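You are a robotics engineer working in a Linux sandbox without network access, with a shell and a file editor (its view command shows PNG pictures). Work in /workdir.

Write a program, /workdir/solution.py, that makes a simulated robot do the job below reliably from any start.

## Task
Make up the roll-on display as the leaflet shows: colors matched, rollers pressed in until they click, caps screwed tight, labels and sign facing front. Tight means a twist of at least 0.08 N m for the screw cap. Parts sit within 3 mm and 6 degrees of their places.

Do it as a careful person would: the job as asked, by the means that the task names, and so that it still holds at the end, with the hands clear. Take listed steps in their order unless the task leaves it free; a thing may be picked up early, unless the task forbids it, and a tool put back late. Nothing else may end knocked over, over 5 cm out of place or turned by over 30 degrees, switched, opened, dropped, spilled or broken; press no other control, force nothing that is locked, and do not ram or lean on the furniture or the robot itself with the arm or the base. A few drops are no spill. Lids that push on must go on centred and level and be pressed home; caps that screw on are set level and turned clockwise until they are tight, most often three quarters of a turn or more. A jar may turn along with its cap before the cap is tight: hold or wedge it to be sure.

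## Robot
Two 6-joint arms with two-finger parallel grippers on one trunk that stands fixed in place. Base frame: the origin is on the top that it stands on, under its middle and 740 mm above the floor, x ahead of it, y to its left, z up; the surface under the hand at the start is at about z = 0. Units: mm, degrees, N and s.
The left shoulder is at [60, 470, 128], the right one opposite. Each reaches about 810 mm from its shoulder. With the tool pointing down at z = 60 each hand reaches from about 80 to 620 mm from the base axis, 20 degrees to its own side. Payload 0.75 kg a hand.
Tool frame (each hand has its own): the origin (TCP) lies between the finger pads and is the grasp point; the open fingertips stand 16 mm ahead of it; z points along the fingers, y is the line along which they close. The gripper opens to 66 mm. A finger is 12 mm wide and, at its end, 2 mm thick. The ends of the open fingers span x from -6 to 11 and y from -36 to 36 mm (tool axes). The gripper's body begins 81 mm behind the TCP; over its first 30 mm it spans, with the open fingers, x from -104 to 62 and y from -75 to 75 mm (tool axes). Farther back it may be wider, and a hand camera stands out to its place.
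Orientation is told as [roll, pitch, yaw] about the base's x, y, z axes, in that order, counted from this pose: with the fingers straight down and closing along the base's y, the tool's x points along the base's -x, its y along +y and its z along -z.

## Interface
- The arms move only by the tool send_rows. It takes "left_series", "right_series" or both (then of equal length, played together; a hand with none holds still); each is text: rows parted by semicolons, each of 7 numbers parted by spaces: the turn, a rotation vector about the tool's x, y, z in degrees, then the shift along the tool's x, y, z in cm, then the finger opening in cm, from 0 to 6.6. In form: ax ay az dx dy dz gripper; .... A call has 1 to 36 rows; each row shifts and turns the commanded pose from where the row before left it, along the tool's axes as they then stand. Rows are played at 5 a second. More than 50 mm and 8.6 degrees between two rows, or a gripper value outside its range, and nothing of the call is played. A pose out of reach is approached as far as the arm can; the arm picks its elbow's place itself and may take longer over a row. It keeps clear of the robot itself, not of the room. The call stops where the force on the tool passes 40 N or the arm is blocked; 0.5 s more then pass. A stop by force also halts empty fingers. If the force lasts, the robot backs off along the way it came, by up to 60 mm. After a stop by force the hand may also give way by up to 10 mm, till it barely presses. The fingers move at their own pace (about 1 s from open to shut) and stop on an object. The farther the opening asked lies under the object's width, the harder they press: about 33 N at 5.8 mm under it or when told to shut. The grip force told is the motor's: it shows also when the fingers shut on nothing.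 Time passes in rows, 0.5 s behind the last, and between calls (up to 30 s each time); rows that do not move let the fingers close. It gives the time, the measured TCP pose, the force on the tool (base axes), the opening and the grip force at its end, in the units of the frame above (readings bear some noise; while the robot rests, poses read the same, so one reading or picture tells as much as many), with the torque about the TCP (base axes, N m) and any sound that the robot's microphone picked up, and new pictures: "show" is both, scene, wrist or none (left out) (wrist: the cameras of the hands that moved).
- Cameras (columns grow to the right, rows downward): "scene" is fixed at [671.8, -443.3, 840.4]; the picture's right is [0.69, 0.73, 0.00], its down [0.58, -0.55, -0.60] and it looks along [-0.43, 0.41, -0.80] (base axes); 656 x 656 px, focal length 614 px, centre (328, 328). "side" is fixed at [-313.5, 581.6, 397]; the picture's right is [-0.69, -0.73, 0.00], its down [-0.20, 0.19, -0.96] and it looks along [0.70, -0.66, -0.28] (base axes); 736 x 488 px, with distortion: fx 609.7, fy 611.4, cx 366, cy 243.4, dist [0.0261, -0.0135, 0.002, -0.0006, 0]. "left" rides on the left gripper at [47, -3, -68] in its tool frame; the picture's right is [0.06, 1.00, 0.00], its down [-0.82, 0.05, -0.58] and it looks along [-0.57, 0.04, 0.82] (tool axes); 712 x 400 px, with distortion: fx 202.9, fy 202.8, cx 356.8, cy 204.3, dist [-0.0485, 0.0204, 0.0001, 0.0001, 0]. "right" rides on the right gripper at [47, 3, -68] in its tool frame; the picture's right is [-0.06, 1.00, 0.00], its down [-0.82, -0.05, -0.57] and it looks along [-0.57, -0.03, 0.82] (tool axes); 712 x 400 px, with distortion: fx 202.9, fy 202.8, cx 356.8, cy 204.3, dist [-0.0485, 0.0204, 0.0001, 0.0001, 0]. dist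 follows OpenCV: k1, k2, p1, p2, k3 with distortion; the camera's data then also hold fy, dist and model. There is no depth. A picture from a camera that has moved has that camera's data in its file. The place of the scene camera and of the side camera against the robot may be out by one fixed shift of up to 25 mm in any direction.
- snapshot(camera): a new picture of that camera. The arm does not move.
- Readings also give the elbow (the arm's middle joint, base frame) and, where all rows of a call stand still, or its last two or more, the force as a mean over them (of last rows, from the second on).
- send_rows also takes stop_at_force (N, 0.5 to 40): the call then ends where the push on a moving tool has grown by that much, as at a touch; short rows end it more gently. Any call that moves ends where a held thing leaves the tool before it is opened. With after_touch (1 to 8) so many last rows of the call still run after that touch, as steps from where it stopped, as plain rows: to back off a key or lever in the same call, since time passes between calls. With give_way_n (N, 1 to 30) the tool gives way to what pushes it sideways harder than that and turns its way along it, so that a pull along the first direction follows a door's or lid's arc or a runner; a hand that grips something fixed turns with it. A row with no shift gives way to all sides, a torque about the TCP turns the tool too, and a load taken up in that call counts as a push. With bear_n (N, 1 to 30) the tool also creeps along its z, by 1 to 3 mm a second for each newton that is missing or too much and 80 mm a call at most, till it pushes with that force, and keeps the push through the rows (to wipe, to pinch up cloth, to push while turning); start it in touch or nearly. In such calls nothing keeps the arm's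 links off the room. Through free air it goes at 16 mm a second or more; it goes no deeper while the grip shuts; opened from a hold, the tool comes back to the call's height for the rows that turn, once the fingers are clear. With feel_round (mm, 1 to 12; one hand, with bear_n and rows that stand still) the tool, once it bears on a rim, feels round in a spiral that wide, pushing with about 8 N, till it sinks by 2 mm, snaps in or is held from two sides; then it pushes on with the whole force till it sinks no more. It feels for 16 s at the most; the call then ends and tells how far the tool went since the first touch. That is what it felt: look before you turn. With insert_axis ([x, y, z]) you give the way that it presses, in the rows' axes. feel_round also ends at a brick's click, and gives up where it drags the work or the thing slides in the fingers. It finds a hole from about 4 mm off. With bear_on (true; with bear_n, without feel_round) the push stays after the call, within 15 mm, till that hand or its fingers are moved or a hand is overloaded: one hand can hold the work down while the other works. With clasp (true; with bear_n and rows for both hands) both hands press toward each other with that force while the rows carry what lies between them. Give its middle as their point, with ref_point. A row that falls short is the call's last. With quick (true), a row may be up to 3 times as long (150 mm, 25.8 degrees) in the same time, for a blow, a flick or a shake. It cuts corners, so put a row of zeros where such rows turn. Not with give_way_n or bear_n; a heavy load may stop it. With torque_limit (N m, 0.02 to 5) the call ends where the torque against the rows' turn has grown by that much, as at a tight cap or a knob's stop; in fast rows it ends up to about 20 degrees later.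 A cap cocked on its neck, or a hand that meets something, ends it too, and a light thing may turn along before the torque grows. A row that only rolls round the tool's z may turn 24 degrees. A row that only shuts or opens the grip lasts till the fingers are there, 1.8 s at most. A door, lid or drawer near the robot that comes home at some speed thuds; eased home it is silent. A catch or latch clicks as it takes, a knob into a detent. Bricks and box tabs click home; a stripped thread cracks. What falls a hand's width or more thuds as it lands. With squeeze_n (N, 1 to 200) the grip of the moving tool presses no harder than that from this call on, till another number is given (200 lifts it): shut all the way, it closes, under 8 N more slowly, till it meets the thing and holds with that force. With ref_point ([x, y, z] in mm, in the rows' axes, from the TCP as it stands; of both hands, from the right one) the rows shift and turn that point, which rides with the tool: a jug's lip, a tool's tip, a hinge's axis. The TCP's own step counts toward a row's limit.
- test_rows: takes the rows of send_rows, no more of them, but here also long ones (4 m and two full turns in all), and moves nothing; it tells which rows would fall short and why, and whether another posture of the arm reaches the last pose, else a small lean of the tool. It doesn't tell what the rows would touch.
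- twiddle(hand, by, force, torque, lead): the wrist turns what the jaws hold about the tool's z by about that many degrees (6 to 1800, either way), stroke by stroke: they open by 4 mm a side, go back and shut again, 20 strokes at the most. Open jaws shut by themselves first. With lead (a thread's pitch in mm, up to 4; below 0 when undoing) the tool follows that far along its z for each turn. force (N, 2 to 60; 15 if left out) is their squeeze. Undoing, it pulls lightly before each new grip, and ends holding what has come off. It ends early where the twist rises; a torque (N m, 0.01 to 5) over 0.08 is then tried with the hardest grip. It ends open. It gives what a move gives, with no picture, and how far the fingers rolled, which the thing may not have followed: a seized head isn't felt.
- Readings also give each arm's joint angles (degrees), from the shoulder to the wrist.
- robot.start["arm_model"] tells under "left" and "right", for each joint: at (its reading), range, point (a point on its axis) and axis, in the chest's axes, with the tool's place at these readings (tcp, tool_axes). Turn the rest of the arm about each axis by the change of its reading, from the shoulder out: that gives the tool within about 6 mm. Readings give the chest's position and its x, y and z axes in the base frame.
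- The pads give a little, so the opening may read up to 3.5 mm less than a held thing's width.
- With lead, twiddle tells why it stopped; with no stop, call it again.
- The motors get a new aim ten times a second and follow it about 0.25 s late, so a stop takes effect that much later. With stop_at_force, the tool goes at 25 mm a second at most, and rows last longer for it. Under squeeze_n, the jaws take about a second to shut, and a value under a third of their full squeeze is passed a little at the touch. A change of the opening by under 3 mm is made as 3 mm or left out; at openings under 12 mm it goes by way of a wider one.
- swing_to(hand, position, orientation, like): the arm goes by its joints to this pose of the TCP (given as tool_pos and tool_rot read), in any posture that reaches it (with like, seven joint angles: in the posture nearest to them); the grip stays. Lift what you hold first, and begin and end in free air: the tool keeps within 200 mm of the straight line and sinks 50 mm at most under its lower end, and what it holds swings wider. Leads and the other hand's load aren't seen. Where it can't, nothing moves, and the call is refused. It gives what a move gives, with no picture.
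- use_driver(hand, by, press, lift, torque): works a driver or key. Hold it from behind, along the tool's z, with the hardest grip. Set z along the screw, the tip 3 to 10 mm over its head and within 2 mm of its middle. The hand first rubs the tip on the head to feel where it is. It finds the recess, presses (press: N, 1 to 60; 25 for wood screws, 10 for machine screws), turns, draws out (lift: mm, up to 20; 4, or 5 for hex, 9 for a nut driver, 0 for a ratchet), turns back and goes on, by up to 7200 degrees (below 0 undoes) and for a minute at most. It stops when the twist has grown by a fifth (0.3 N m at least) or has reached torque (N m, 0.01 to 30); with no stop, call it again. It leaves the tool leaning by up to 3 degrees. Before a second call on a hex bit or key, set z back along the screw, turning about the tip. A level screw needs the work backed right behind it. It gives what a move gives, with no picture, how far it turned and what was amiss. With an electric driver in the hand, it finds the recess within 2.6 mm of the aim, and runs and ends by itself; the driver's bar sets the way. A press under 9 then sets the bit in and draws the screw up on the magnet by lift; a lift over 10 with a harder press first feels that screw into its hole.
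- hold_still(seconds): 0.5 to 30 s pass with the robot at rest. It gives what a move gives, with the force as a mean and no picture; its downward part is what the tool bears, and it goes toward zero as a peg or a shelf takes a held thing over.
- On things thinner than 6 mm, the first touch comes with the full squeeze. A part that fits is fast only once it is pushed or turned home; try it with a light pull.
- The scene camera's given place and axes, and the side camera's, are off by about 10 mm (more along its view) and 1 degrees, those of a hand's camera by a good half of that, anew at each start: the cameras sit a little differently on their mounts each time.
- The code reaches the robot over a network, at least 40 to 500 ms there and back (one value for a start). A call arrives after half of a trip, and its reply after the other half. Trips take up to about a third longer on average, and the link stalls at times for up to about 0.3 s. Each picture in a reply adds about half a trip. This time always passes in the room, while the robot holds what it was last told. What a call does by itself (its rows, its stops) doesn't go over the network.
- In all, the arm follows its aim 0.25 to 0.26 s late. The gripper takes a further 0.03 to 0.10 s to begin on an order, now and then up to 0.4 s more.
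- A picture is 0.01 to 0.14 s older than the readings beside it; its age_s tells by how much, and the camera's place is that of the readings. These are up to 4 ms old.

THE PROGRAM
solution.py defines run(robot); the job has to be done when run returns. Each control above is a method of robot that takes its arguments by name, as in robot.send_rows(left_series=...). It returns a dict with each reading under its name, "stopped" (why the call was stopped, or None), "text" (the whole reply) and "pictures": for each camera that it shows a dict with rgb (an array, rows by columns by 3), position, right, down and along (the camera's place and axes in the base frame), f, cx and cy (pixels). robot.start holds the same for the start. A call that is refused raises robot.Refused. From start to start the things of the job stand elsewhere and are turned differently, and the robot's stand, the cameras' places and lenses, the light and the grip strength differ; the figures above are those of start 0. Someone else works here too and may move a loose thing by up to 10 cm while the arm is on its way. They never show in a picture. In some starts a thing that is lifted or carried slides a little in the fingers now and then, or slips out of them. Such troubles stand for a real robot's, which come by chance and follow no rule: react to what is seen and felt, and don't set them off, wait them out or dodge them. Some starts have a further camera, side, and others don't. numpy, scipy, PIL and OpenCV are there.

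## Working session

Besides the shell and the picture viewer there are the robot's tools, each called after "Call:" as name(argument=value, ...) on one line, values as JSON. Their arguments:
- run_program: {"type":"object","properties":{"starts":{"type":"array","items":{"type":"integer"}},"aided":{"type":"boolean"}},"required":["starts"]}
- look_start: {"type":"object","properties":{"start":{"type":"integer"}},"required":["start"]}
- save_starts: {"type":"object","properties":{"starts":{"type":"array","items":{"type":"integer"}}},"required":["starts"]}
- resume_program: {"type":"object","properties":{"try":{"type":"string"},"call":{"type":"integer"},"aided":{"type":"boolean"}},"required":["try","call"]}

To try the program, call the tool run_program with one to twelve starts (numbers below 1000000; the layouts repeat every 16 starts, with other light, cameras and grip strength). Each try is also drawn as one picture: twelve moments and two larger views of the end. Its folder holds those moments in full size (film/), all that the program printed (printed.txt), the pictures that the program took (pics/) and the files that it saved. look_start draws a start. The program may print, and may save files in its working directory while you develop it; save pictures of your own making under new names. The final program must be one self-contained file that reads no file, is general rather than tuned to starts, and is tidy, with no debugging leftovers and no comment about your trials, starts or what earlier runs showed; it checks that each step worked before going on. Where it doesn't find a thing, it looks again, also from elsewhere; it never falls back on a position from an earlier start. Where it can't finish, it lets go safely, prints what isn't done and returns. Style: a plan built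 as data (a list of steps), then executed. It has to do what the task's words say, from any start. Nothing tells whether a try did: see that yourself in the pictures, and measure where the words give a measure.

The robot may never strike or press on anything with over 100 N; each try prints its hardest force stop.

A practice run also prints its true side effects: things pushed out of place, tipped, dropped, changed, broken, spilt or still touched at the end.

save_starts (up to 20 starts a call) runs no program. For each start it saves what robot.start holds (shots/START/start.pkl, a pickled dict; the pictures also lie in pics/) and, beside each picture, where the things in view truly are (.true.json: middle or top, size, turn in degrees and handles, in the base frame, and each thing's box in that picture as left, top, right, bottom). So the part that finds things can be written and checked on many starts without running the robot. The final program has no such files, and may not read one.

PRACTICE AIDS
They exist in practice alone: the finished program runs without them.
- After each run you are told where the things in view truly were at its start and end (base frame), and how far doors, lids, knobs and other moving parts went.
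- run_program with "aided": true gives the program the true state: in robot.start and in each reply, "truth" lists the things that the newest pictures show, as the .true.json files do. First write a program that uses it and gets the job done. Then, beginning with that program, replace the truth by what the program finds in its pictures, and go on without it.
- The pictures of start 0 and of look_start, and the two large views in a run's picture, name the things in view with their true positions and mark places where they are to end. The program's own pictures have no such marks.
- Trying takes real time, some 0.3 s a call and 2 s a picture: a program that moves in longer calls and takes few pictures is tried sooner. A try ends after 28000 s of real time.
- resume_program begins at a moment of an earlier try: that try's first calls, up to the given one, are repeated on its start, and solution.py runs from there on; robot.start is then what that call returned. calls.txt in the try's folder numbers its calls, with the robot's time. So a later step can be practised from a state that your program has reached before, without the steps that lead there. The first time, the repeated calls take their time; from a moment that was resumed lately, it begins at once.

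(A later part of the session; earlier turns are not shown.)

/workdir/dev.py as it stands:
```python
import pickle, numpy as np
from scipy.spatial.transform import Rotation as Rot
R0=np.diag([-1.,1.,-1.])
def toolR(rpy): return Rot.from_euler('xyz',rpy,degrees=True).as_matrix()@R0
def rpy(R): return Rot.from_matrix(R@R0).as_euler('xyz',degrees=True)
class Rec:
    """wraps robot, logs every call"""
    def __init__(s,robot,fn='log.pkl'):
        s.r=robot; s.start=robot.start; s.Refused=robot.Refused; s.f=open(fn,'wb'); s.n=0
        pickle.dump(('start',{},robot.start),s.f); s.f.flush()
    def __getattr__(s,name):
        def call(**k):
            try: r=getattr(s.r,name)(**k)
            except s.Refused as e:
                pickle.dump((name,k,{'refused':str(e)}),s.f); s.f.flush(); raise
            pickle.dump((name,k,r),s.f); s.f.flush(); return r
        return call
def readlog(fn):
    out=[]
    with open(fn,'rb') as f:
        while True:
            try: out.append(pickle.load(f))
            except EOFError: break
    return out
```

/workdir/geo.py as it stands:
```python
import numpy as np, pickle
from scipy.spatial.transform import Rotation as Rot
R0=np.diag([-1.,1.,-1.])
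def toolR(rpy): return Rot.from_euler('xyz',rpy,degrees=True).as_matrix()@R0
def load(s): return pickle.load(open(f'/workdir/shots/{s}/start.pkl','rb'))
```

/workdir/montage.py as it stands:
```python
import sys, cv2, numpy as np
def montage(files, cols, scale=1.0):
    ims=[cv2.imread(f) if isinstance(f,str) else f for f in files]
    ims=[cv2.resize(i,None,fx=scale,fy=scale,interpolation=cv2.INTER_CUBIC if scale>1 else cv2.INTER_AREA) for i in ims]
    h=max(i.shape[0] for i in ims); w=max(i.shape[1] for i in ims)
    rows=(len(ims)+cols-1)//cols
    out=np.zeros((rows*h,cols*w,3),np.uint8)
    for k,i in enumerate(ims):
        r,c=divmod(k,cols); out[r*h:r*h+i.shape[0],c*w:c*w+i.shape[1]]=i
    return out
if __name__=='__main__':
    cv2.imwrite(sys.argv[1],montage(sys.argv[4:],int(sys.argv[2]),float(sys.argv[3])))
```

Call:
run_program(starts=[0,6,10])

```text
start 0: the program ran to its end; ended at 238 s after 202 calls; force stops 0; side effects: none; picture: runs/006_start0/film.png
truly, at the start (base frame, mm): lavender oil bottle middle [389.0, 362.0, 38.0], turned -126.0 degrees; rose oil bottle middle [455.0, 13.0, 38.0], turned -28.0 degrees; orange oil bottle middle [214.0, 190.0, 38.0], turned 60.0 degrees; lemon oil bottle middle [252.0, 262.0, 38.0], turned 94.0 degrees; mint oil bottle middle [318.0, 281.0, 38.0], turned -136.0 degrees; juniper oil bottle middle [498.0, 329.0, 38.0], turned 65.0 degrees; wooden sign middle [431.0, -367.0, 76.0], turned -83.0 degrees; roller plug middle [92.0, -247.0, 9.0], turned 52.0 degrees; screw cap middle [344.0, -364.0, 17.0], turned -128.0 degrees; roller plug middle [279.0, -177.0, 9.0], turned -29.0 degrees; screw cap middle [142.0, -363.0, 17.0], turned -100.0 degrees; roller plug middle [388.0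, 196.0, 9.0], turned -7.0 degrees; screw cap middle [249.0, -263.0, 17.0], turned -86.0 degrees; roller plug middle [463.0, 144.0, 9.0], turned -138.0 degrees; screw cap middle [307.0, -447.0, 17.0], turned -125.0 degrees; roller plug middle [457.0, -81.0, 9.0], turned 33.0 degrees
truly, at the end (base frame, mm): lavender oil bottle middle [389.0, 362.0, 38.0], turned -126.0 degrees; rose oil bottle middle [455.0, 13.0, 38.0], turned -28.0 degrees; orange oil bottle middle [214.0, 190.0, 38.0], turned 60.0 degrees; lemon oil bottle middle [252.0, 262.0, 38.0], turned 94.0 degrees; mint oil bottle middle [318.0, 281.0, 38.0], turned -136.0 degrees; juniper oil bottle middle [498.0, 329.0, 38.0], turned 65.0 degrees; wooden sign middle [431.0, -367.0, 76.0], turned -83.0 degrees; roller plug middle [92.0, -247.0, 9.0], turned 52.0 degrees; screw cap middle [344.0, -364.0, 17.0], turned -128.0 degrees; roller plug middle [279.0, -177.0, 9.0], turned -29.0 degrees; screw cap middle [142.0, -363.0, 17.0], turned -100.0 degrees; roller plug middle [388.0, 196.0, 9.0], turned -7.0 degrees; screw cap middle [249.0, -263.0, 17.0], turned -86.0 degrees; roller plug middle [463.0, 144.0, 9.0], turned -138.0 degrees; screw cap middle [307.0, -447.0, 17.0], turned -125.0 degrees; roller plug middle [457.0, -81.0, 9.0], turned 33.0 degrees
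refused [340. -24. 186.] [ 9. 13. -9.] it found no way there; nothing moved
refused [322. -57. 152.] [ 0.  0. 50.] it found no way there; nothing moved
refused [372. -60. 187.] [  0.   0. -62.] it found no way there; nothing moved
refused [360. -64. 161.] [ -9.   1. -25.] it found no way there; nothing moved
refused [333. -55. 144.] [-8. 26. -1.] it found no way there; nothing moved
refused [380. -78. 183.] [  0.   0. -62.] it found no way there; nothing moved
refused [338. -30. 161.] [-0. -7. 88.] it found no way there; nothing moved
refused [369. -16. 177.] [ 0.  0. -6.] it found no way there; nothing moved
refused [ 335. -106.  167.] [-10.   1.  94.] it found no way there; nothing moved
refused [328. -56. 194.] [ 10.   4. -24.] it found no way there; nothing moved
refused [303.  90. 198.] [-27.  -1.   8.] it found no way there; nothing moved
refused [350. 101. 147.] [14. 15. 11.] it found no way there; nothing moved
refused [394.  70. 168.] [  0.   0. -71.] it found no way there; nothing moved
refused [306.  75. 138.] [ -6.  -3. -16.] it found no way there; nothing moved
refused [392. 104. 143.] [ 0.  0. -7.] it found no way there; nothing moved
refused [348.  42. 152.] [  2.  -3. -42.] it found no way there; nothing moved
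refused [320. 105. 140.] [  0.   0. -57.] it found no way there; nothing moved
refused [351.  80. 142.] [-2. -3. -7.] it found no way there; nothing moved
refused [350. 102. 187.] [-23. -23.  19.] it found no way there; nothing moved
refused [360.  67. 137.] [  0.   0. -87.] it found no way there; nothing moved
refused [396.  -9. 189.] [  0.   0. -22.] it found no way there; nothing moved
refused [346.  93. 138.] [  5.   1. -14.] it found no way there; nothing moved
refused [279.  89. 153.] [-1. 28.  3.] it found no way there; nothing moved
refused [338. -15. 170.] [-25.  10. -60.] it found no way there; nothing moved
refused [370. -24. 155.] [-15.   8. -17.] it found no way there; nothing moved
refused [370.  17. 196.] [34.  5. 64.] it found no way there; nothing moved
refused [332.  10. 175.] [ -4.  -0. -12.] it found no way there; nothing moved
refused [353.  10. 199.] [  0.   0. -19.] it found no way there; nothing moved
refused [354.  38. 181.] [ -4. -11. -56.] it found no way there; nothing moved

start 6: the program ran to its end; ended at 209 s after 202 calls; force stops 0; side effects: none; picture: runs/006_start6/film.png
truly, at the start (base frame, mm): lavender oil bottle middle [396.0, 352.0, 38.0], turned -33.0 degrees; rose oil bottle middle [229.0, 309.0, 38.0], turned 103.0 degrees; orange oil bottle middle [134.0, 109.0, 38.0], turned 178.0 degrees; lemon oil bottle middle [330.0, 222.0, 38.0], turned 132.0 degrees; mint oil bottle middle [209.0, 228.0, 38.0], turned 71.0 degrees; juniper oil bottle middle [470.0, 251.0, 38.0], turned -48.0 degrees; wooden sign middle [488.0, -346.0, 76.0], turned -67.0 degrees; roller plug middle [430.0, -53.0, 9.0], turned -117.0 degrees; screw cap middle [345.0, -359.0, 17.0], turned -57.0 degrees; roller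 plug middle [118.0, -64.0, 9.0], turned -82.0 degrees; screw cap middle [349.0, -493.0, 17.0], turned -64.0 degrees; roller plug middle [296.0, -132.0, 9.0], turned -138.0 degrees; screw cap middle [254.0, -235.0, 17.0], turned -62.0 degrees; roller plug middle [265.0, -37.0, 9.0], turned -26.0 degrees; screw cap middle [402.0, -317.0, 17.0], turned -123.0 degrees; roller plug middle [382.0, -265.0, 9.0], turned -75.0 degrees
truly, at the end (base frame, mm): lavender oil bottle middle [396.0, 352.0, 38.0], turned -33.0 degrees; rose oil bottle middle [229.0, 309.0, 38.0], turned 103.0 degrees; orange oil bottle middle [134.0, 109.0, 38.0], turned 178.0 degrees; lemon oil bottle middle [330.0, 222.0, 38.0], turned 132.0 degrees; mint oil bottle middle [209.0, 228.0, 38.0], turned 71.0 degrees; juniper oil bottle middle [470.0, 251.0, 38.0], turned -48.0 degrees; wooden sign middle [488.0, -346.0, 76.0], turned -67.0 degrees; roller plug middle [430.0, -53.0, 9.0], turned -117.0 degrees; screw cap middle [345.0, -359.0, 17.0], turned -57.0 degrees; roller plug middle [118.0, -64.0, 9.0], turned -82.0 degrees; screw cap middle [349.0, -493.0, 17.0], turned -64.0 degrees; roller plug middle [296.0, -132.0, 9.0], turned -138.0 degrees; screw cap middle [254.0, -235.0, 17.0], turned -62.0 degrees; roller plug middle [265.0, -37.0, 9.0], turned -26.0 degrees; screw cap middle [402.0, -317.0, 17.0], turned -123.0 degrees; roller plug middle [382.0, -265.0, 9.0], turned -75.0 degrees
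refused [340. -24. 186.] [ 9. 13. -9.] it found no way there; nothing moved
refused [322. -57. 152.] [ 0.  0. 50.] it found no way there; nothing moved
refused [372. -60. 187.] [  0.   0. -62.] it found no way there; nothing moved
refused [360. -64. 161.] [ -9.   1. -25.] it found no way there; nothing moved
refused [333. -55. 144.] [-8. 26. -1.] it found no way there; nothing moved
refused [380. -78. 183.] [  0.   0. -62.] it found no way there; nothing moved
refused [338. -30. 161.] [-0. -7. 88.] it found no way there; nothing moved
refused [369. -16. 177.] [ 0.  0. -6.] it found no way there; nothing moved
refused [ 335. -106.  167.] [-10.   1.  94.] it found no way there; nothing moved
refused [328. -56. 194.] [ 10.   4. -24.] it found no way there; nothing moved
refused [303.  90. 198.] [-27.  -1.   8.] it found no way there; nothing moved
refused [350. 101. 147.] [14. 15. 11.] it found no way there; nothing moved
refused [394.  70. 168.] [  0.   0. -71.] it found no way there; nothing moved
refused [306.  75. 138.] [ -6.  -3. -16.] it found no way there; nothing moved
refused [392. 104. 143.] [ 0.  0. -7.] it found no way there; nothing moved
refused [348.  42. 152.] [  2.  -3. -42.] it found no way there; nothing moved
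refused [320. 105. 140.] [  0.   0. -57.] it found no way there; nothing moved
refused [351.  80. 142.] [-2. -3. -7.] it found no way there; nothing moved
refused [350. 102. 187.] [-23. -23.  19.] it found no way there; nothing moved
refused [360.  67. 137.] [  0.   0. -87.] it found no way there; nothing moved
refused [396.  -9. 189.] [  0.   0. -22.] it found no way there; nothing moved
refused [346.  93. 138.] [  5.   1. -14.] it found no way there; nothing moved
refused [279.  89. 153.] [-1. 28.  3.] it found no way there; nothing moved
refused [338. -15. 170.] [-25.  10. -60.] it found no way there; nothing moved
refused [370. -24. 155.] [-15.   8. -17.] it found no way there; nothing moved
refused [370.  17. 196.] [34.  5. 64.] it found no way there; nothing moved
refused [332.  10. 175.] [ -4.  -0. -12.] it found no way there; nothing moved
refused [353.  10. 199.] [  0.   0. -19.] it found no way there; nothing moved
refused [354.  38. 181.] [ -4. -11. -56.] it found no way there; nothing moved

start 10: the program ran to its end; ended at 272 s after 202 calls; force stops 0; side effects: none; picture: runs/006_start10/film.png
truly, at the start (base frame, mm): lavender oil bottle middle [416.0, 400.0, 38.0], turned -110.0 degrees; rose oil bottle middle [148.0, -22.0, 38.0], turned -158.0 degrees; orange oil bottle middle [100.0, 146.0, 38.0], turned 156.0 degrees; lemon oil bottle middle [151.0, 291.0, 38.0], turned 79.0 degrees; mint oil bottle middle [282.0, 250.0, 38.0], turned 93.0 degrees; juniper oil bottle middle [215.0, 420.0, 38.0], turned 75.0 degrees; wooden sign middle [464.0, -355.0, 76.0], turned -84.0 degrees; roller plug middle [459.0, 185.0, 9.0], turned -29.0 degrees; screw cap middle [366.0, -396.0, 17.0], turned -118.0 degrees; roller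 plug middle [277.0, 90.0, 9.0], turned 140.0 degrees; screw cap middle [250.0, -467.0, 17.0], turned -89.0 degrees; roller plug middle [114.0, -167.0, 9.0], turned -36.0 degrees; screw cap middle [207.0, -242.0, 14.0], turned -111.0 degrees; roller plug middle [286.0, 201.0, 9.0], turned 135.0 degrees; screw cap middle [285.0, -386.0, 17.0], turned -81.0 degrees; roller plug middle [141.0, 43.0, 9.0], turned -81.0 degrees
truly, at the end (base frame, mm): lavender oil bottle middle [416.0, 400.0, 38.0], turned -110.0 degrees; rose oil bottle middle [148.0, -22.0, 38.0], turned -158.0 degrees; orange oil bottle middle [100.0, 146.0, 38.0], turned 156.0 degrees; lemon oil bottle middle [151.0, 291.0, 38.0], turned 79.0 degrees; mint oil bottle middle [282.0, 250.0, 38.0], turned 93.0 degrees; juniper oil bottle middle [215.0, 420.0, 38.0], turned 75.0 degrees; wooden sign middle [464.0, -355.0, 76.0], turned -84.0 degrees; roller plug middle [459.0, 185.0, 9.0], turned -29.0 degrees; screw cap middle [366.0, -396.0, 17.0], turned -118.0 degrees; roller plug middle [277.0, 90.0, 9.0], turned 140.0 degrees; screw cap middle [250.0, -467.0, 17.0], turned -89.0 degrees; roller plug middle [114.0, -167.0, 9.0], turned -36.0 degrees; screw cap middle [207.0, -242.0, 14.0], turned -111.0 degrees; roller plug middle [286.0, 201.0, 9.0], turned 135.0 degrees; screw cap middle [285.0, -386.0, 17.0], turned -81.0 degrees; roller plug middle [141.0, 43.0, 9.0], turned -81.0 degrees
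refused [340. -24. 186.] [ 9. 13. -9.] it found no way there; nothing moved
refused [322. -57. 152.] [ 0.  0. 50.] it found no way there; nothing moved
refused [372. -60. 187.] [  0.   0. -62.] it found no way there; nothing moved
refused [360. -64. 161.] [ -9.   1. -25.] it found no way there; nothing moved
refused [333. -55. 144.] [-8. 26. -1.] it found no way there; nothing moved
refused [380. -78. 183.] [  0.   0. -62.] it found no way there; nothing moved
refused [338. -30. 161.] [-0. -7. 88.] it found no way there; nothing moved
refused [369. -16. 177.] [ 0.  0. -6.] it found no way there; nothing moved
refused [ 335. -106.  167.] [-10.   1.  94.] it found no way there; nothing moved
refused [328. -56. 194.] [ 10.   4. -24.] it found no way there; nothing moved
refused [303.  90. 198.] [-27.  -1.   8.] it found no way there; nothing moved
refused [350. 101. 147.] [14. 15. 11.] it found no way there; nothing moved
refused [394.  70. 168.] [  0.   0. -71.] it found no way there; nothing moved
refused [306.  75. 138.] [ -6.  -3. -16.] it found no way there; nothing moved
refused [392. 104. 143.] [ 0.  0. -7.] it found no way there; nothing moved
refused [348.  42. 152.] [  2.  -3. -42.] it found no way there; nothing moved
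refused [320. 105. 140.] [  0.   0. -57.] it found no way there; nothing moved
refused [351.  80. 142.] [-2. -3. -7.] it found no way there; nothing moved
refused [350. 102. 187.] [-23. -23.  19.] it found no way there; nothing moved
refused [360.  67. 137.] [  0.   0. -87.] it found no way there; nothing moved
refused [396.  -9. 189.] [  0.   0. -22.] it found no way there; nothing moved
refused [346.  93. 138.] [  5.   1. -14.] it found no way there; nothing moved
refused [279.  89. 153.] [-1. 28.  3.] it found no way there; nothing moved
refused [338. -15. 170.] [-25.  10. -60.] it found no way there; nothing moved
refused [370. -24. 155.] [-15.   8. -17.] it found no way there; nothing moved
refused [370.  17. 196.] [34.  5. 64.] it found no way there; nothing moved
refused [332.  10. 175.] [ -4.  -0. -12.] it found no way there; nothing moved
refused [353.  10. 199.] [  0.   0. -19.] it found no way there; nothing moved
refused [354.  38. 181.] [ -4. -11. -56.] it found no way there; nothing moved
```

```bash
cd /workdir; cat > vis0.py <<'E'
import numpy as np, cv2
from scipy.spatial.transform import Rotation as Rot
def rv(v): return cv2.Rodrigues(np.asarray(v,float))[0]
def pose(R=np.eye(3),p=(0,0,0)):
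    T=np.eye(4);T[:3,:3]=R;T[:3,3]=p;return T
def inv(T): return pose(T[:3,:3].T,-T[:3,:3].T@T[:3,3])
def exp6(v): return pose(rv(v[:3]),v[3:6])
def log6(T): return np.r_[Rot.from_matrix(T[:3,:3]).as_rotvec(),T[:3,3]]
def tf(T,X): return np.asarray(X)@T[:3,:3].T+T[:3,3]
class View:
    def __init__(s,c,T=None):
        s.rgb=c['rgb']; s.img=c['rgb'].astype(np.float32); s.h,s.w=s.rgb.shape[:2]
        s.f=np.array([c['f'],c.get('fy',c['f'])]); s.c=np.array([c['cx'],c['cy']])-0.5; s.d=np.array(c.get('dist',np.zeros(5)),float)
        u,_,v=np.linalg.svd(np.stack([c['right'],c['down'],c['along']],1)); s.T0=pose(u@v,c['position']); s.T=s.T0 if T is None else T
    def pix(s,Y):
        z=np.maximum(Y[...,2],1e-3); x=Y[...,0]/z; y=Y[...,1]/z
        k1,k2,p1,p2,k3=s.d; r2=np.minimum(x*x+y*y,9); d=1+r2*(k1+r2*(k2+r2*k3))
        return np.stack([x*d+2*p1*x*y+p2*(r2+2*x*x), y*d+p1*(r2+2*y*y)+2*p2*x*y],-1)*s.f+s.c
    def proj(s,X,T=None):
        T=s.T if T is None else T
        return s.pix((np.asarray(X)-T[:3,3])@T[:3,:3])
    def rays_cam(s,u):
        m=(np.asarray(u,float)-s.c)/s.f; x=m.copy()
        k1,k2,p1,p2,k3=s.d
        for _ in range(12):
            r2=(x*x).sum(-1); d=1+r2*(k1+r2*(k2+r2*k3)); dd=1+r2*(3*k1+r2*(5*k2+7*r2*k3))
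            t=np.stack([2*p1*x[...,0]*x[...,1]+p2*(r2+2*x[...,0]**2),p1*(r2+2*x[...,1]**2)+2*p2*x[...,0]*x[...,1]],-1)
            x=x+(m-t-x*d[...,None])/np.maximum(dd,d)[...,None]
        return np.concatenate([x,np.ones_like(x[...,:1])],-1)
    def onplane(s,u,z):
        d=s.rays_cam(u)@s.T[:3,:3].T; o=s.T[:3,3]
        return o+d*((z-o[2])/d[...,2])[...,None]
    def sample(s,u,img=None,interp=cv2.INTER_LINEAR):
        u=np.asarray(u,np.float32); sh=u.shape[:-1]; u=u.reshape(-1,1,2) if u.ndim!=3 else u
        o=cv2.remap(s.img if img is None else img,u,None,interp,borderMode=cv2.BORDER_REPLICATE)
        return o.reshape(*sh,-1)
    def inside(s,u,m=2): return (u[...,0]>m)&(u[...,0]<s.w-1-m)&(u[...,1]>m)&(u[...,1]<s.h-1-m)
    def ortho(s,z,x0,x1,y0,y1,k,F=np.eye(4)):
        xs=np.arange(x1,x0,-1/k); ys=np.arange(y1,y0,-1/k)
        X=tf(F,np.stack([*np.meshgrid(xs,ys,indexing='ij'),np.full((len(xs),len(ys)),z)],-1))
        return cv2.remap(s.rgb,s.proj(X).astype(np.float32),None,cv2.INTER_CUBIC)
E
python3 - <<'E'
from vis0 import *
from geo import load
import os, json
# colour stats of bottles' labels / caps via the truth boxes
names=['lavender','rose','orange','lemon','mint','juniper']
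rows=[]
for s in sorted(int(x) for x in os.listdir('shots')):
    d=load(s)
    for cam in ['left','right','scene']:
        v=View(d['pictures'][cam])
        hsv=cv2.cvtColor(v.img/255,cv2.COLOR_RGB2HSV)
        if cam=='scene' or s%3: continue
        H=np.zeros((100,360),np.float32)
        m=hsv[...,2]>0.25
        np.add.at(H,(np.clip((hsv[...,1][m]*100).astype(int),0,99),((hsv[...,0][m]+60)%360).astype(int)),1)
        im=cv2.applyColorMap((np.clip(np.log1p(H)*50,0,255)).astype(np.uint8),cv2.COLORMAP_INFERNO)
        for x in range(0,360,30): im[:,x,0]=120
        im[::20,:,0]=120
        rows.append(im)
from montage import montage
cv2.imwrite('v/m1.png',montage(rows[:24],3,1.7))
E
```

```text
(no output)
```

View /workdir/v/m1.png

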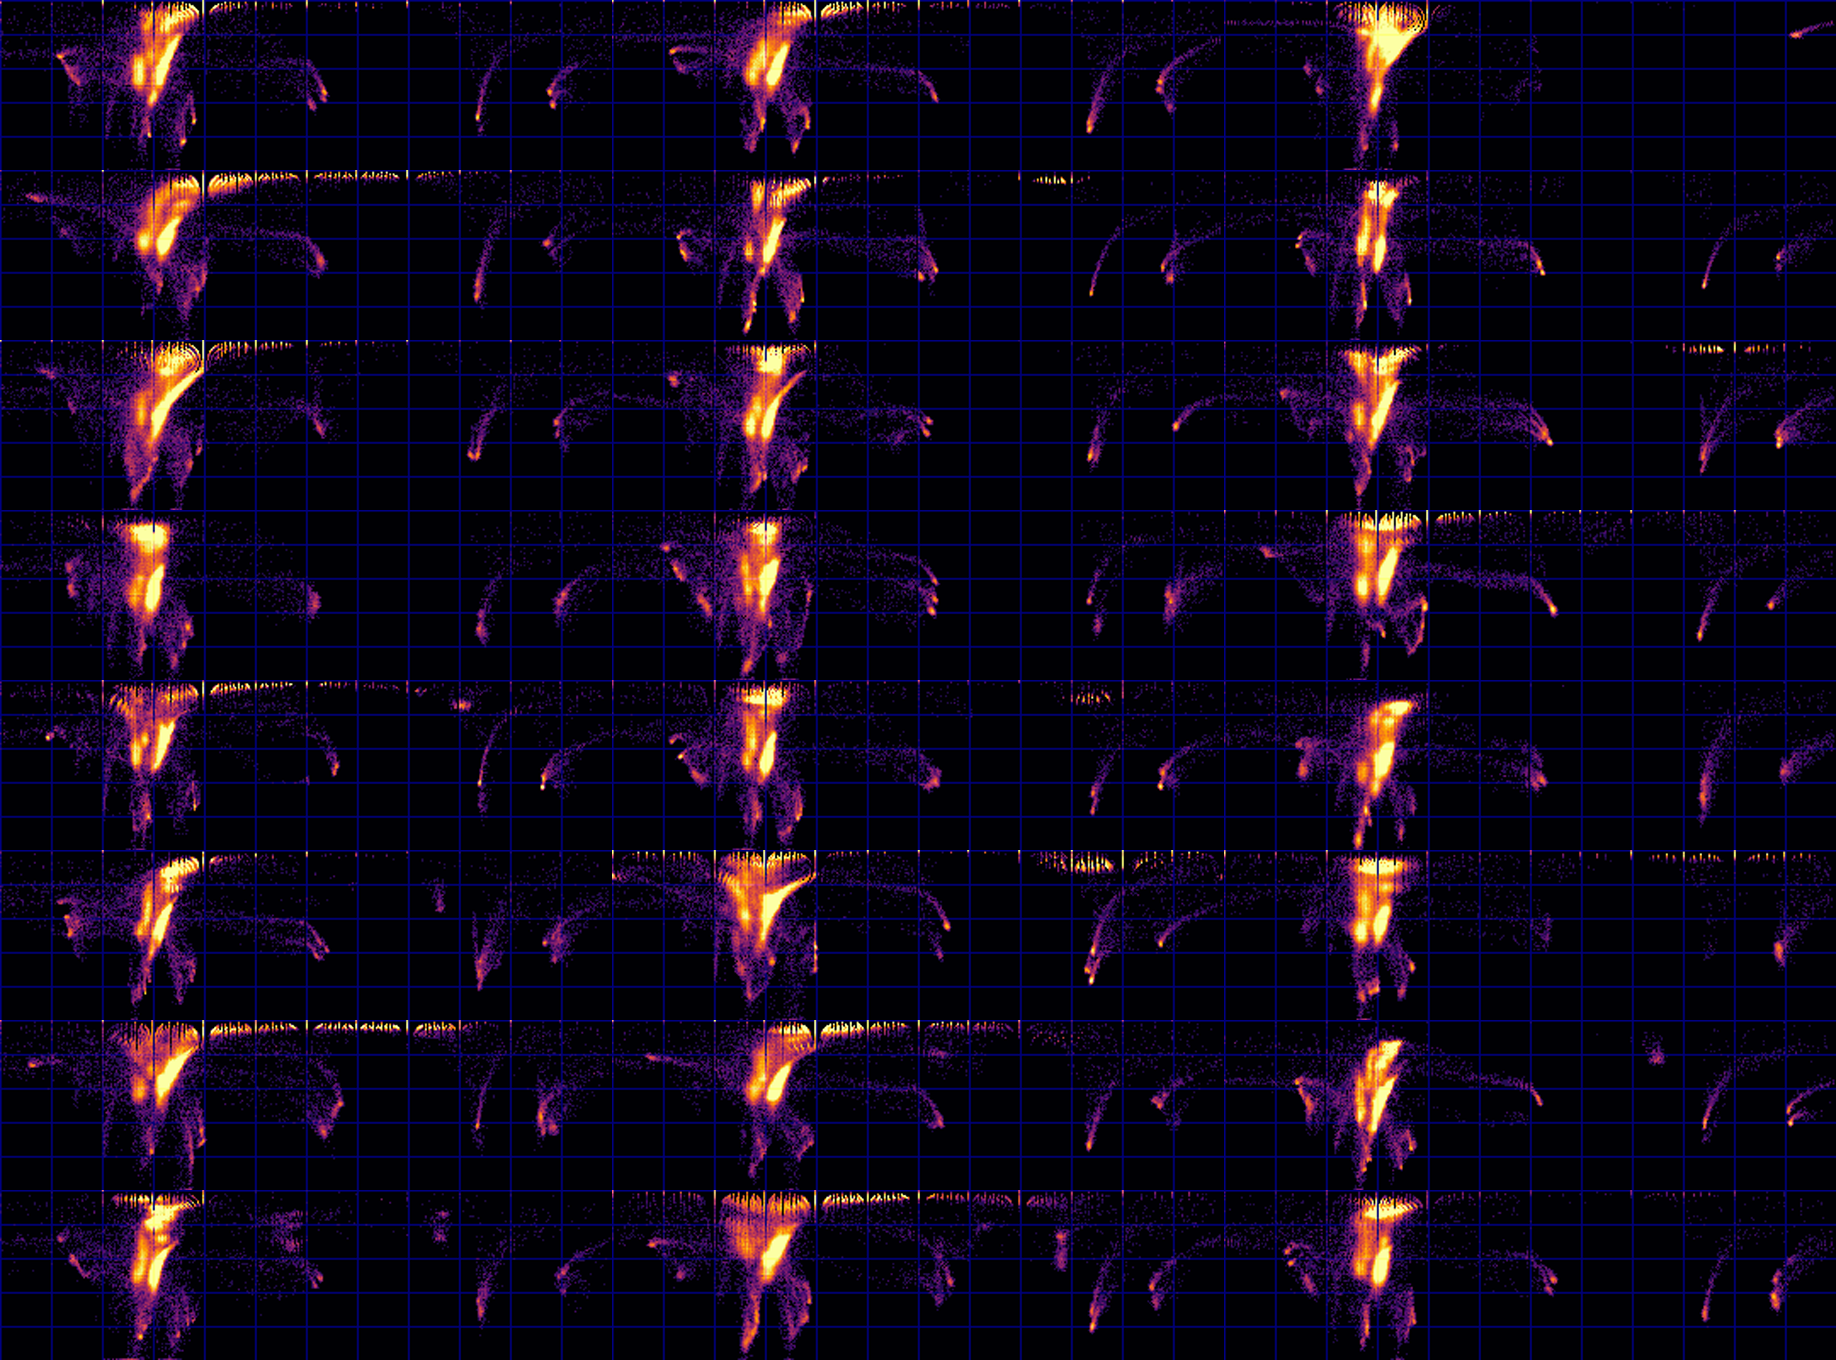

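```bash
cd /workdir; cat > rackba.py <<'E'
from vis0 import *
from dev import readlog, toolR
import pickle, sys
from scipy.optimize import least_squares
np.set_printoptions(precision=3,suppress=True,linewidth=200)
G=dict(pitch=58.,H=30.,px=-27.,pw=14.,pl=45.,pk=32.,sx=46.,sw=8.,sl=114.,front=-38.,back=58.,half=176.,lw=48.,l0=6.,l1=24.,bias=0.)
def seg(a,b,n,inward,kind,vis=None):
    t=(np.arange(n)+.5)/n*.8+.1; a=np.array(a,float); b=np.array(b,float)
    return [(a+(b-a)*k,np.array(inward,float),(b-a)/np.linalg.norm(b-a),kind,vis) for k in t]
def rack_edges(g):
    E=[]; H=g['H']
    for i in range(6):
        y=(2.5-i)*g['pitch']; x0,x1=g['px']-g['pw']/2,g['px']+g['pw']/2; y0,y1=y-g['pl']/2,y+g['pl']/2
        E+=seg((x0,y0,H),(x0,y1,H),8,(1,0,0),i)+seg((x1,y0,H),(x1,y1,H),8,(-1,0,0),i)+seg((x0,y0,H),(x1,y0,H),4,(0,1,0),i)+seg((x0,y1,H),(x1,y1,H),4,(0,-1,0),i)
        k=g['pk']/2
        E+=seg((-k,y-k,H),(k,y-k,H),4,(0,1,0),6,(0,-1,0))+seg((-k,y+k,H),(k,y+k,H),4,(0,-1,0),6,(0,1,0))+seg((-k,y-k,H),(-k,y+k,H),4,(1,0,0),6,(-1,0,0))+seg((k,y-k,H),(k,y+k,H),4,(-1,0,0),6,(1,0,0))
        f=g['front']; y0,y1=y-g['lw']/2,y+g['lw']/2
        E+=seg((f,y0,g['l0']),(f,y1,g['l0']),4,(0,0,1),7,(-1,0,0))+seg((f,y0,g['l1']),(f,y1,g['l1']),4,(0,0,-1),7,(-1,0,0))+seg((f,y0,g['l0']),(f,y0,g['l1']),2,(0,1,0),7,(-1,0,0))+seg((f,y1,g['l0']),(f,y1,g['l1']),2,(0,-1,0),7,(-1,0,0))
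    f,b,h=g['front'],g['back'],g['half']
    for z,s in ((H,-1),(0,1)):
        E+=seg((b,-h,z),(b,h,z),30,(-1,0,0),8,(s,0,0))+seg((f,-h,z),(f,h,z),30,(1,0,0),8,(-s,0,0))
        for e in (1,-1): E+=seg((f,e*h,z),(-20,e*h,z),3,(0,-e,0),8,(0,s*e,0))+seg((20,e*h,z),(b,e*h,z),6,(0,-e,0),8,(0,s*e,0))
    x0,x1=g['sx']-g['sw']/2,g['sx']+g['sw']/2; l=g['sl']/2
    E+=seg((x0,-l,H),(x0,l,H),10,(1,0,0),6,(-1,0,0))+seg((x1,-l,H),(x1,l,H),10,(-1,0,0),6,(1,0,0))+seg((x0,l,H),(x1,l,H),2,(0,-1,0),6,(0,1,0))+seg((x0,-l,H),(x1,-l,H),2,(0,1,0),6,(0,-1,0))
    return [np.array(a) for a in zip(*[(e[0],e[1],e[2],e[3],e[4] or (0,0,1)) for e in E])]
HUES=[(245,295,.3),(305,352,.15),(12,34,.6),(44,65,.5),(105,165,.35),(205,240,.45)]
def classes(rgb):
    hsv=cv2.cvtColor((rgb/255).astype(np.float32).reshape(-1,1,3),cv2.COLOR_RGB2HSV).reshape(rgb.shape)
    out=np.full(rgb.shape[:-1],-1)
    for i,(a,b,s) in enumerate(HUES): out[(hsv[...,0]>a)&(hsv[...,0]<b)&(hsv[...,1]>s)&(hsv[...,2]>(.45 if i in(1,2,3) else .25))]=i
    return out
def search(v,u,n,reach,sign):
    t=np.arange(-reach-1,reach+1.01,.5)
    P=v.sample(u[:,None]+n[:,None]*t[:,None],interp=cv2.INTER_CUBIC)
    D=P[:,4:]-P[:,:-4]; g=np.linalg.norm(D,axis=-1)*(D.sum(-1)*sign[:,None]>0)
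    k=np.clip((g*(1-.3*(t[2:-2]/reach)**2)).argmax(1),1,g.shape[1]-2); i=np.arange(len(u))
    a,b,c=g[i,k-1],g[i,k],g[i,k+1]
    off=t[2:-2][k]+.5*np.clip(.5*(a-c)/np.minimum(a-2*b+c,-1e-6),-1,1)
    return u+n*off[:,None],b*((b>=a)&(b>=c))
def measure(v,T,g,reach):
    X,I,Tn,K,V=rack_edges(g)
    u=v.proj(X,T); tn=v.proj(X+Tn,T)-u; n=np.stack([-tn[:,1],tn[:,0]],1); n/=np.linalg.norm(n,axis=1,keepdims=True)+1e-9
    d=((v.proj(X+I,T)-u)*n).sum(1); n*=np.sign(d)[:,None]; d=abs(d)
    to=T[:3,3]-X; ok=v.inside(u,6)&((to*V).sum(1)>0)&((-to@T[:3,2])>30)&(d>np.where(K==7,.5,.35))
    m,s=search(v,u,n,reach,np.where((K<6)|(K==7),1,-1))
    ci=v.sample(m+n*2.5); co=v.sample(m-n*2.5)
    brown=lambda c:(c[:,0]>c[:,2]*1.15+3)&(c[:,0]>c[:,1]*1.12)&(c[:,0]<170)
    good=np.where(K<6,(classes(ci)==K)&brown(co),np.where(K==6,brown(co)&(co[:,0]>45)&(ci[:,0]<.7*co[:,0]),np.where(K==7,(ci[:,2]>.6*ci[:,0])&(ci[:,2]>60)&brown(co),brown(ci)&(co[:,0]>ci[:,0]*1.3)&(co[:,0]>co[:,2]*1.2)&(co[:,0]<co[:,1]*1.4))))
    ok&=good&(s>12)
    return np.flatnonzero(ok),m[ok],n[ok],K[ok]
def fitpose(v,T,g,reaches=(8,4,2.5,2)):
    X=rack_edges(g)[0]
    for reach in reaches:
        idx,m,n,K=measure(v,T,g,reach)
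        if len(idx)<30: return None
        def res(x): return np.r_[((v.proj(X[idx],T@exp6(x))-m)*n).sum(1),x[:3]/.05,x[3:]/10]
        o=least_squares(res,np.zeros(6),loss='soft_l1',f_scale=.3,x_scale=[.01]*3+[2]*3); T=T@exp6(o.x)
    return T,idx,m,n,K,o.fun[:-6]
def blobs(v):
    c=classes(v.img); out=[]
    for i in range(6):
        n,lab,st,ce=cv2.connectedComponentsWithStats((c==i).astype(np.uint8))
        for k in range(1,n):
            if st[k,4]<25: continue
            yy,xx=np.nonzero(lab==k); P=v.onplane(np.stack([xx,yy],1),30)[:,:2]
            (cx,cy),(w,h),a=cv2.minAreaRect(P.astype(np.float32))
            if 34<max(w,h)<56 and 8<min(w,h)<22: out.append((i,np.array([cx,cy])))
    return out
def initpose(v,g):
    B=blobs(v); best=[]
    for i,a in B:
        for j,b in B:
            if j<=i: continue
            d=(a-b)/(j-i)
            if abs(np.linalg.norm(d)/g['pitch']-1)>.2 or d[1]<45: continue
            inl=[(k,c) for k,c in B if np.linalg.norm(c-(a-(k-i)*d))<9]
            if len(inl)>len(best): best=inl
    if len(best)<3: return None
    X=np.array([[g['px'],(2.5-k)*g['pitch'],g['H']] for k,c in best]); W=np.array([[*c,30] for k,c in best]); u=v.proj(W)
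    d=W[0]-W[-1]; F=pose(rv([0,0,np.arctan2(-d[0],d[1])])); F[:3,3]=W.mean(0)-F[:3,:3]@X.mean(0); F[2,3]=0
    T=inv(F)@v.T
    o=least_squares(lambda x:np.r_[(v.proj(X,T@exp6(x))-u).ravel(),x[:3]/.04,x[3:]/10],np.zeros(6))
    return T@exp6(o.x),F
def load_views(run):
    out=[]
    for n,k,r in readlog(f'runs/{run}/log.pkl'):
        for h in ('left','right'):
            if h in r.get('pictures',{}) and n!='start': out.append((h,View(r['pictures'][h]),r))
    return out
def draw(v,T,g,m=None):
    im=cv2.resize(v.rgb[...,::-1],None,fx=2,fy=2,interpolation=cv2.INTER_CUBIC)
    for p in v.proj(rack_edges(g)[0],T): cv2.circle(im,(int(p[0]*2+1),int(p[1]*2+1)),1,(0,0,255),-1)
    if m is not None:
        for p in m: cv2.circle(im,(int(p[0]*2+1),int(p[1]*2+1)),1,(0,255,0),-1)
    return im
if __name__=='__main__':
    g=dict(G); D=[]
    for run in ['005_start0','006_start0','006_start6','006_start10']:
        for h,v,r in load_views(run):
            o=initpose(v,g)
            if o is None: continue
            f=fitpose(v,o[0],g)
            if f is None or len(f[1])<120: continue
            D.append([run,h,v,r,f[0]])
    print(len(D))
    keys=[k for k in g if k not in('pitch','H')]+['H']
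    for it in range(4):
        A=np.zeros((len(keys),)*2); b=np.zeros(len(keys)); rs=[]
        X0=rack_edges(g)[0]; dX=[(rack_edges({**g,k:g[k]+.1})[0]-X0) for k in keys]
        for d in D:
            v=d[2]; T,idx,m,n,K,r=fitpose(v,d[4],g,(3,2)); d[4]=T; sg=np.where((K<6)|(K==7),1,-1)
            f=lambda X,T:((v.proj(X[idx],T)-m)*n).sum(1)+g['bias']*sg
            r=f(X0,T); Jp=np.stack([(f(X0,T@exp6(e))-r) for e in np.diag([1e-4]*3+[1e-2]*3)],1); Jg=np.stack([(f(X0+x,T)-r)/.1 if k!='bias' else sg for x,k in zip(dX,keys)],1)
            w=1/np.sqrt(1+(r/.25)**2); Jp*=w[:,None]; Jg*=w[:,None]; rs.append(np.c_[K,r])
            Q,_=np.linalg.qr(Jp); Jg-=Q@(Q.T@Jg); A+=Jg.T@Jg; b+=Jg.T@(r*w)
        dx=-np.linalg.solve(A+np.eye(len(keys))*.1,b)
        for k,x in zip(keys,dx): g[k]+=x*1.3
        rs=np.vstack(rs); print({k:round(float(x),2) for k,x in g.items()},[round(float(np.median(abs(rs[rs[:,0]==k,1]))),2) for k in range(9)])
    pickle.dump((g,[(d[0],d[1],{k:x for k,x in d[3].items() if k!='pictures'},d[4]) for d in D]),open('rackba.pkl','wb'))
    from montage import montage
    cv2.imwrite('v/m1.png',montage([draw(d[2],d[4],g,measure(d[2],d[4],g,2)[1]) for d in D[2::max(1,len(D)//3)][:3]],1,1))
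E
time python3 rackba.py
```

```text
137
{'pitch': 58.0, 'H': 29.71, 'px': -27.18, 'pw': 13.99, 'pl': 44.08, 'pk': 33.32, 'sx': 44.53, 'sw': 8.74, 'sl': 114.07, 'front': -37.52, 'back': 58.05, 'half': 176.05, 'lw': 47.64, 'l0': 6.94, 'l1': 23.58, 'bias': -0.2} [0.23, 0.22, 0.22, 0.24, 0.21, 0.22, 0.5, 0.61, 0.14]
{'pitch': 58.0, 'H': 30.42, 'px': -27.2, 'pw': 13.89, 'pl': 43.84, 'pk': 33.82, 'sx': 44.36, 'sw': 8.82, 'sl': 114.14, 'front': -36.65, 'back': 58.16, 'half': 176.15, 'lw': 47.68, 'l0': 7.55, 'l1': 23.88, 'bias': -0.27} [0.14, 0.13, 0.12, 0.13, 0.14, 0.15, 0.27, 0.63, 0.18]
{'pitch': 58.0, 'H': 30.39, 'px': -27.19, 'pw': 13.87, 'pl': 43.81, 'pk': 33.99, 'sx': 44.34, 'sw': 8.84, 'sl': 114.14, 'front': -36.43, 'back': 58.21, 'half': 176.19, 'lw': 47.77, 'l0': 7.87, 'l1': 23.71, 'bias': -0.29} [0.15, 0.13, 0.12, 0.12, 0.14, 0.15, 0.24, 0.19, 0.18]
{'pitch': 58.0, 'H': 30.28, 'px': -27.17, 'pw': 13.87, 'pl': 43.8, 'pk': 34.05, 'sx': 44.35, 'sw': 8.84, 'sl': 114.14, 'front': -36.4, 'back': 58.22, 'half': 176.2, 'lw': 47.77, 'l0': 7.97, 'l1': 23.62, 'bias': -0.29} [0.15, 0.14, 0.13, 0.13, 0.14, 0.15, 0.23, 0.15, 0.18]
real	0m23.775s
user	0m23.532s
sys	0m1.063s
```

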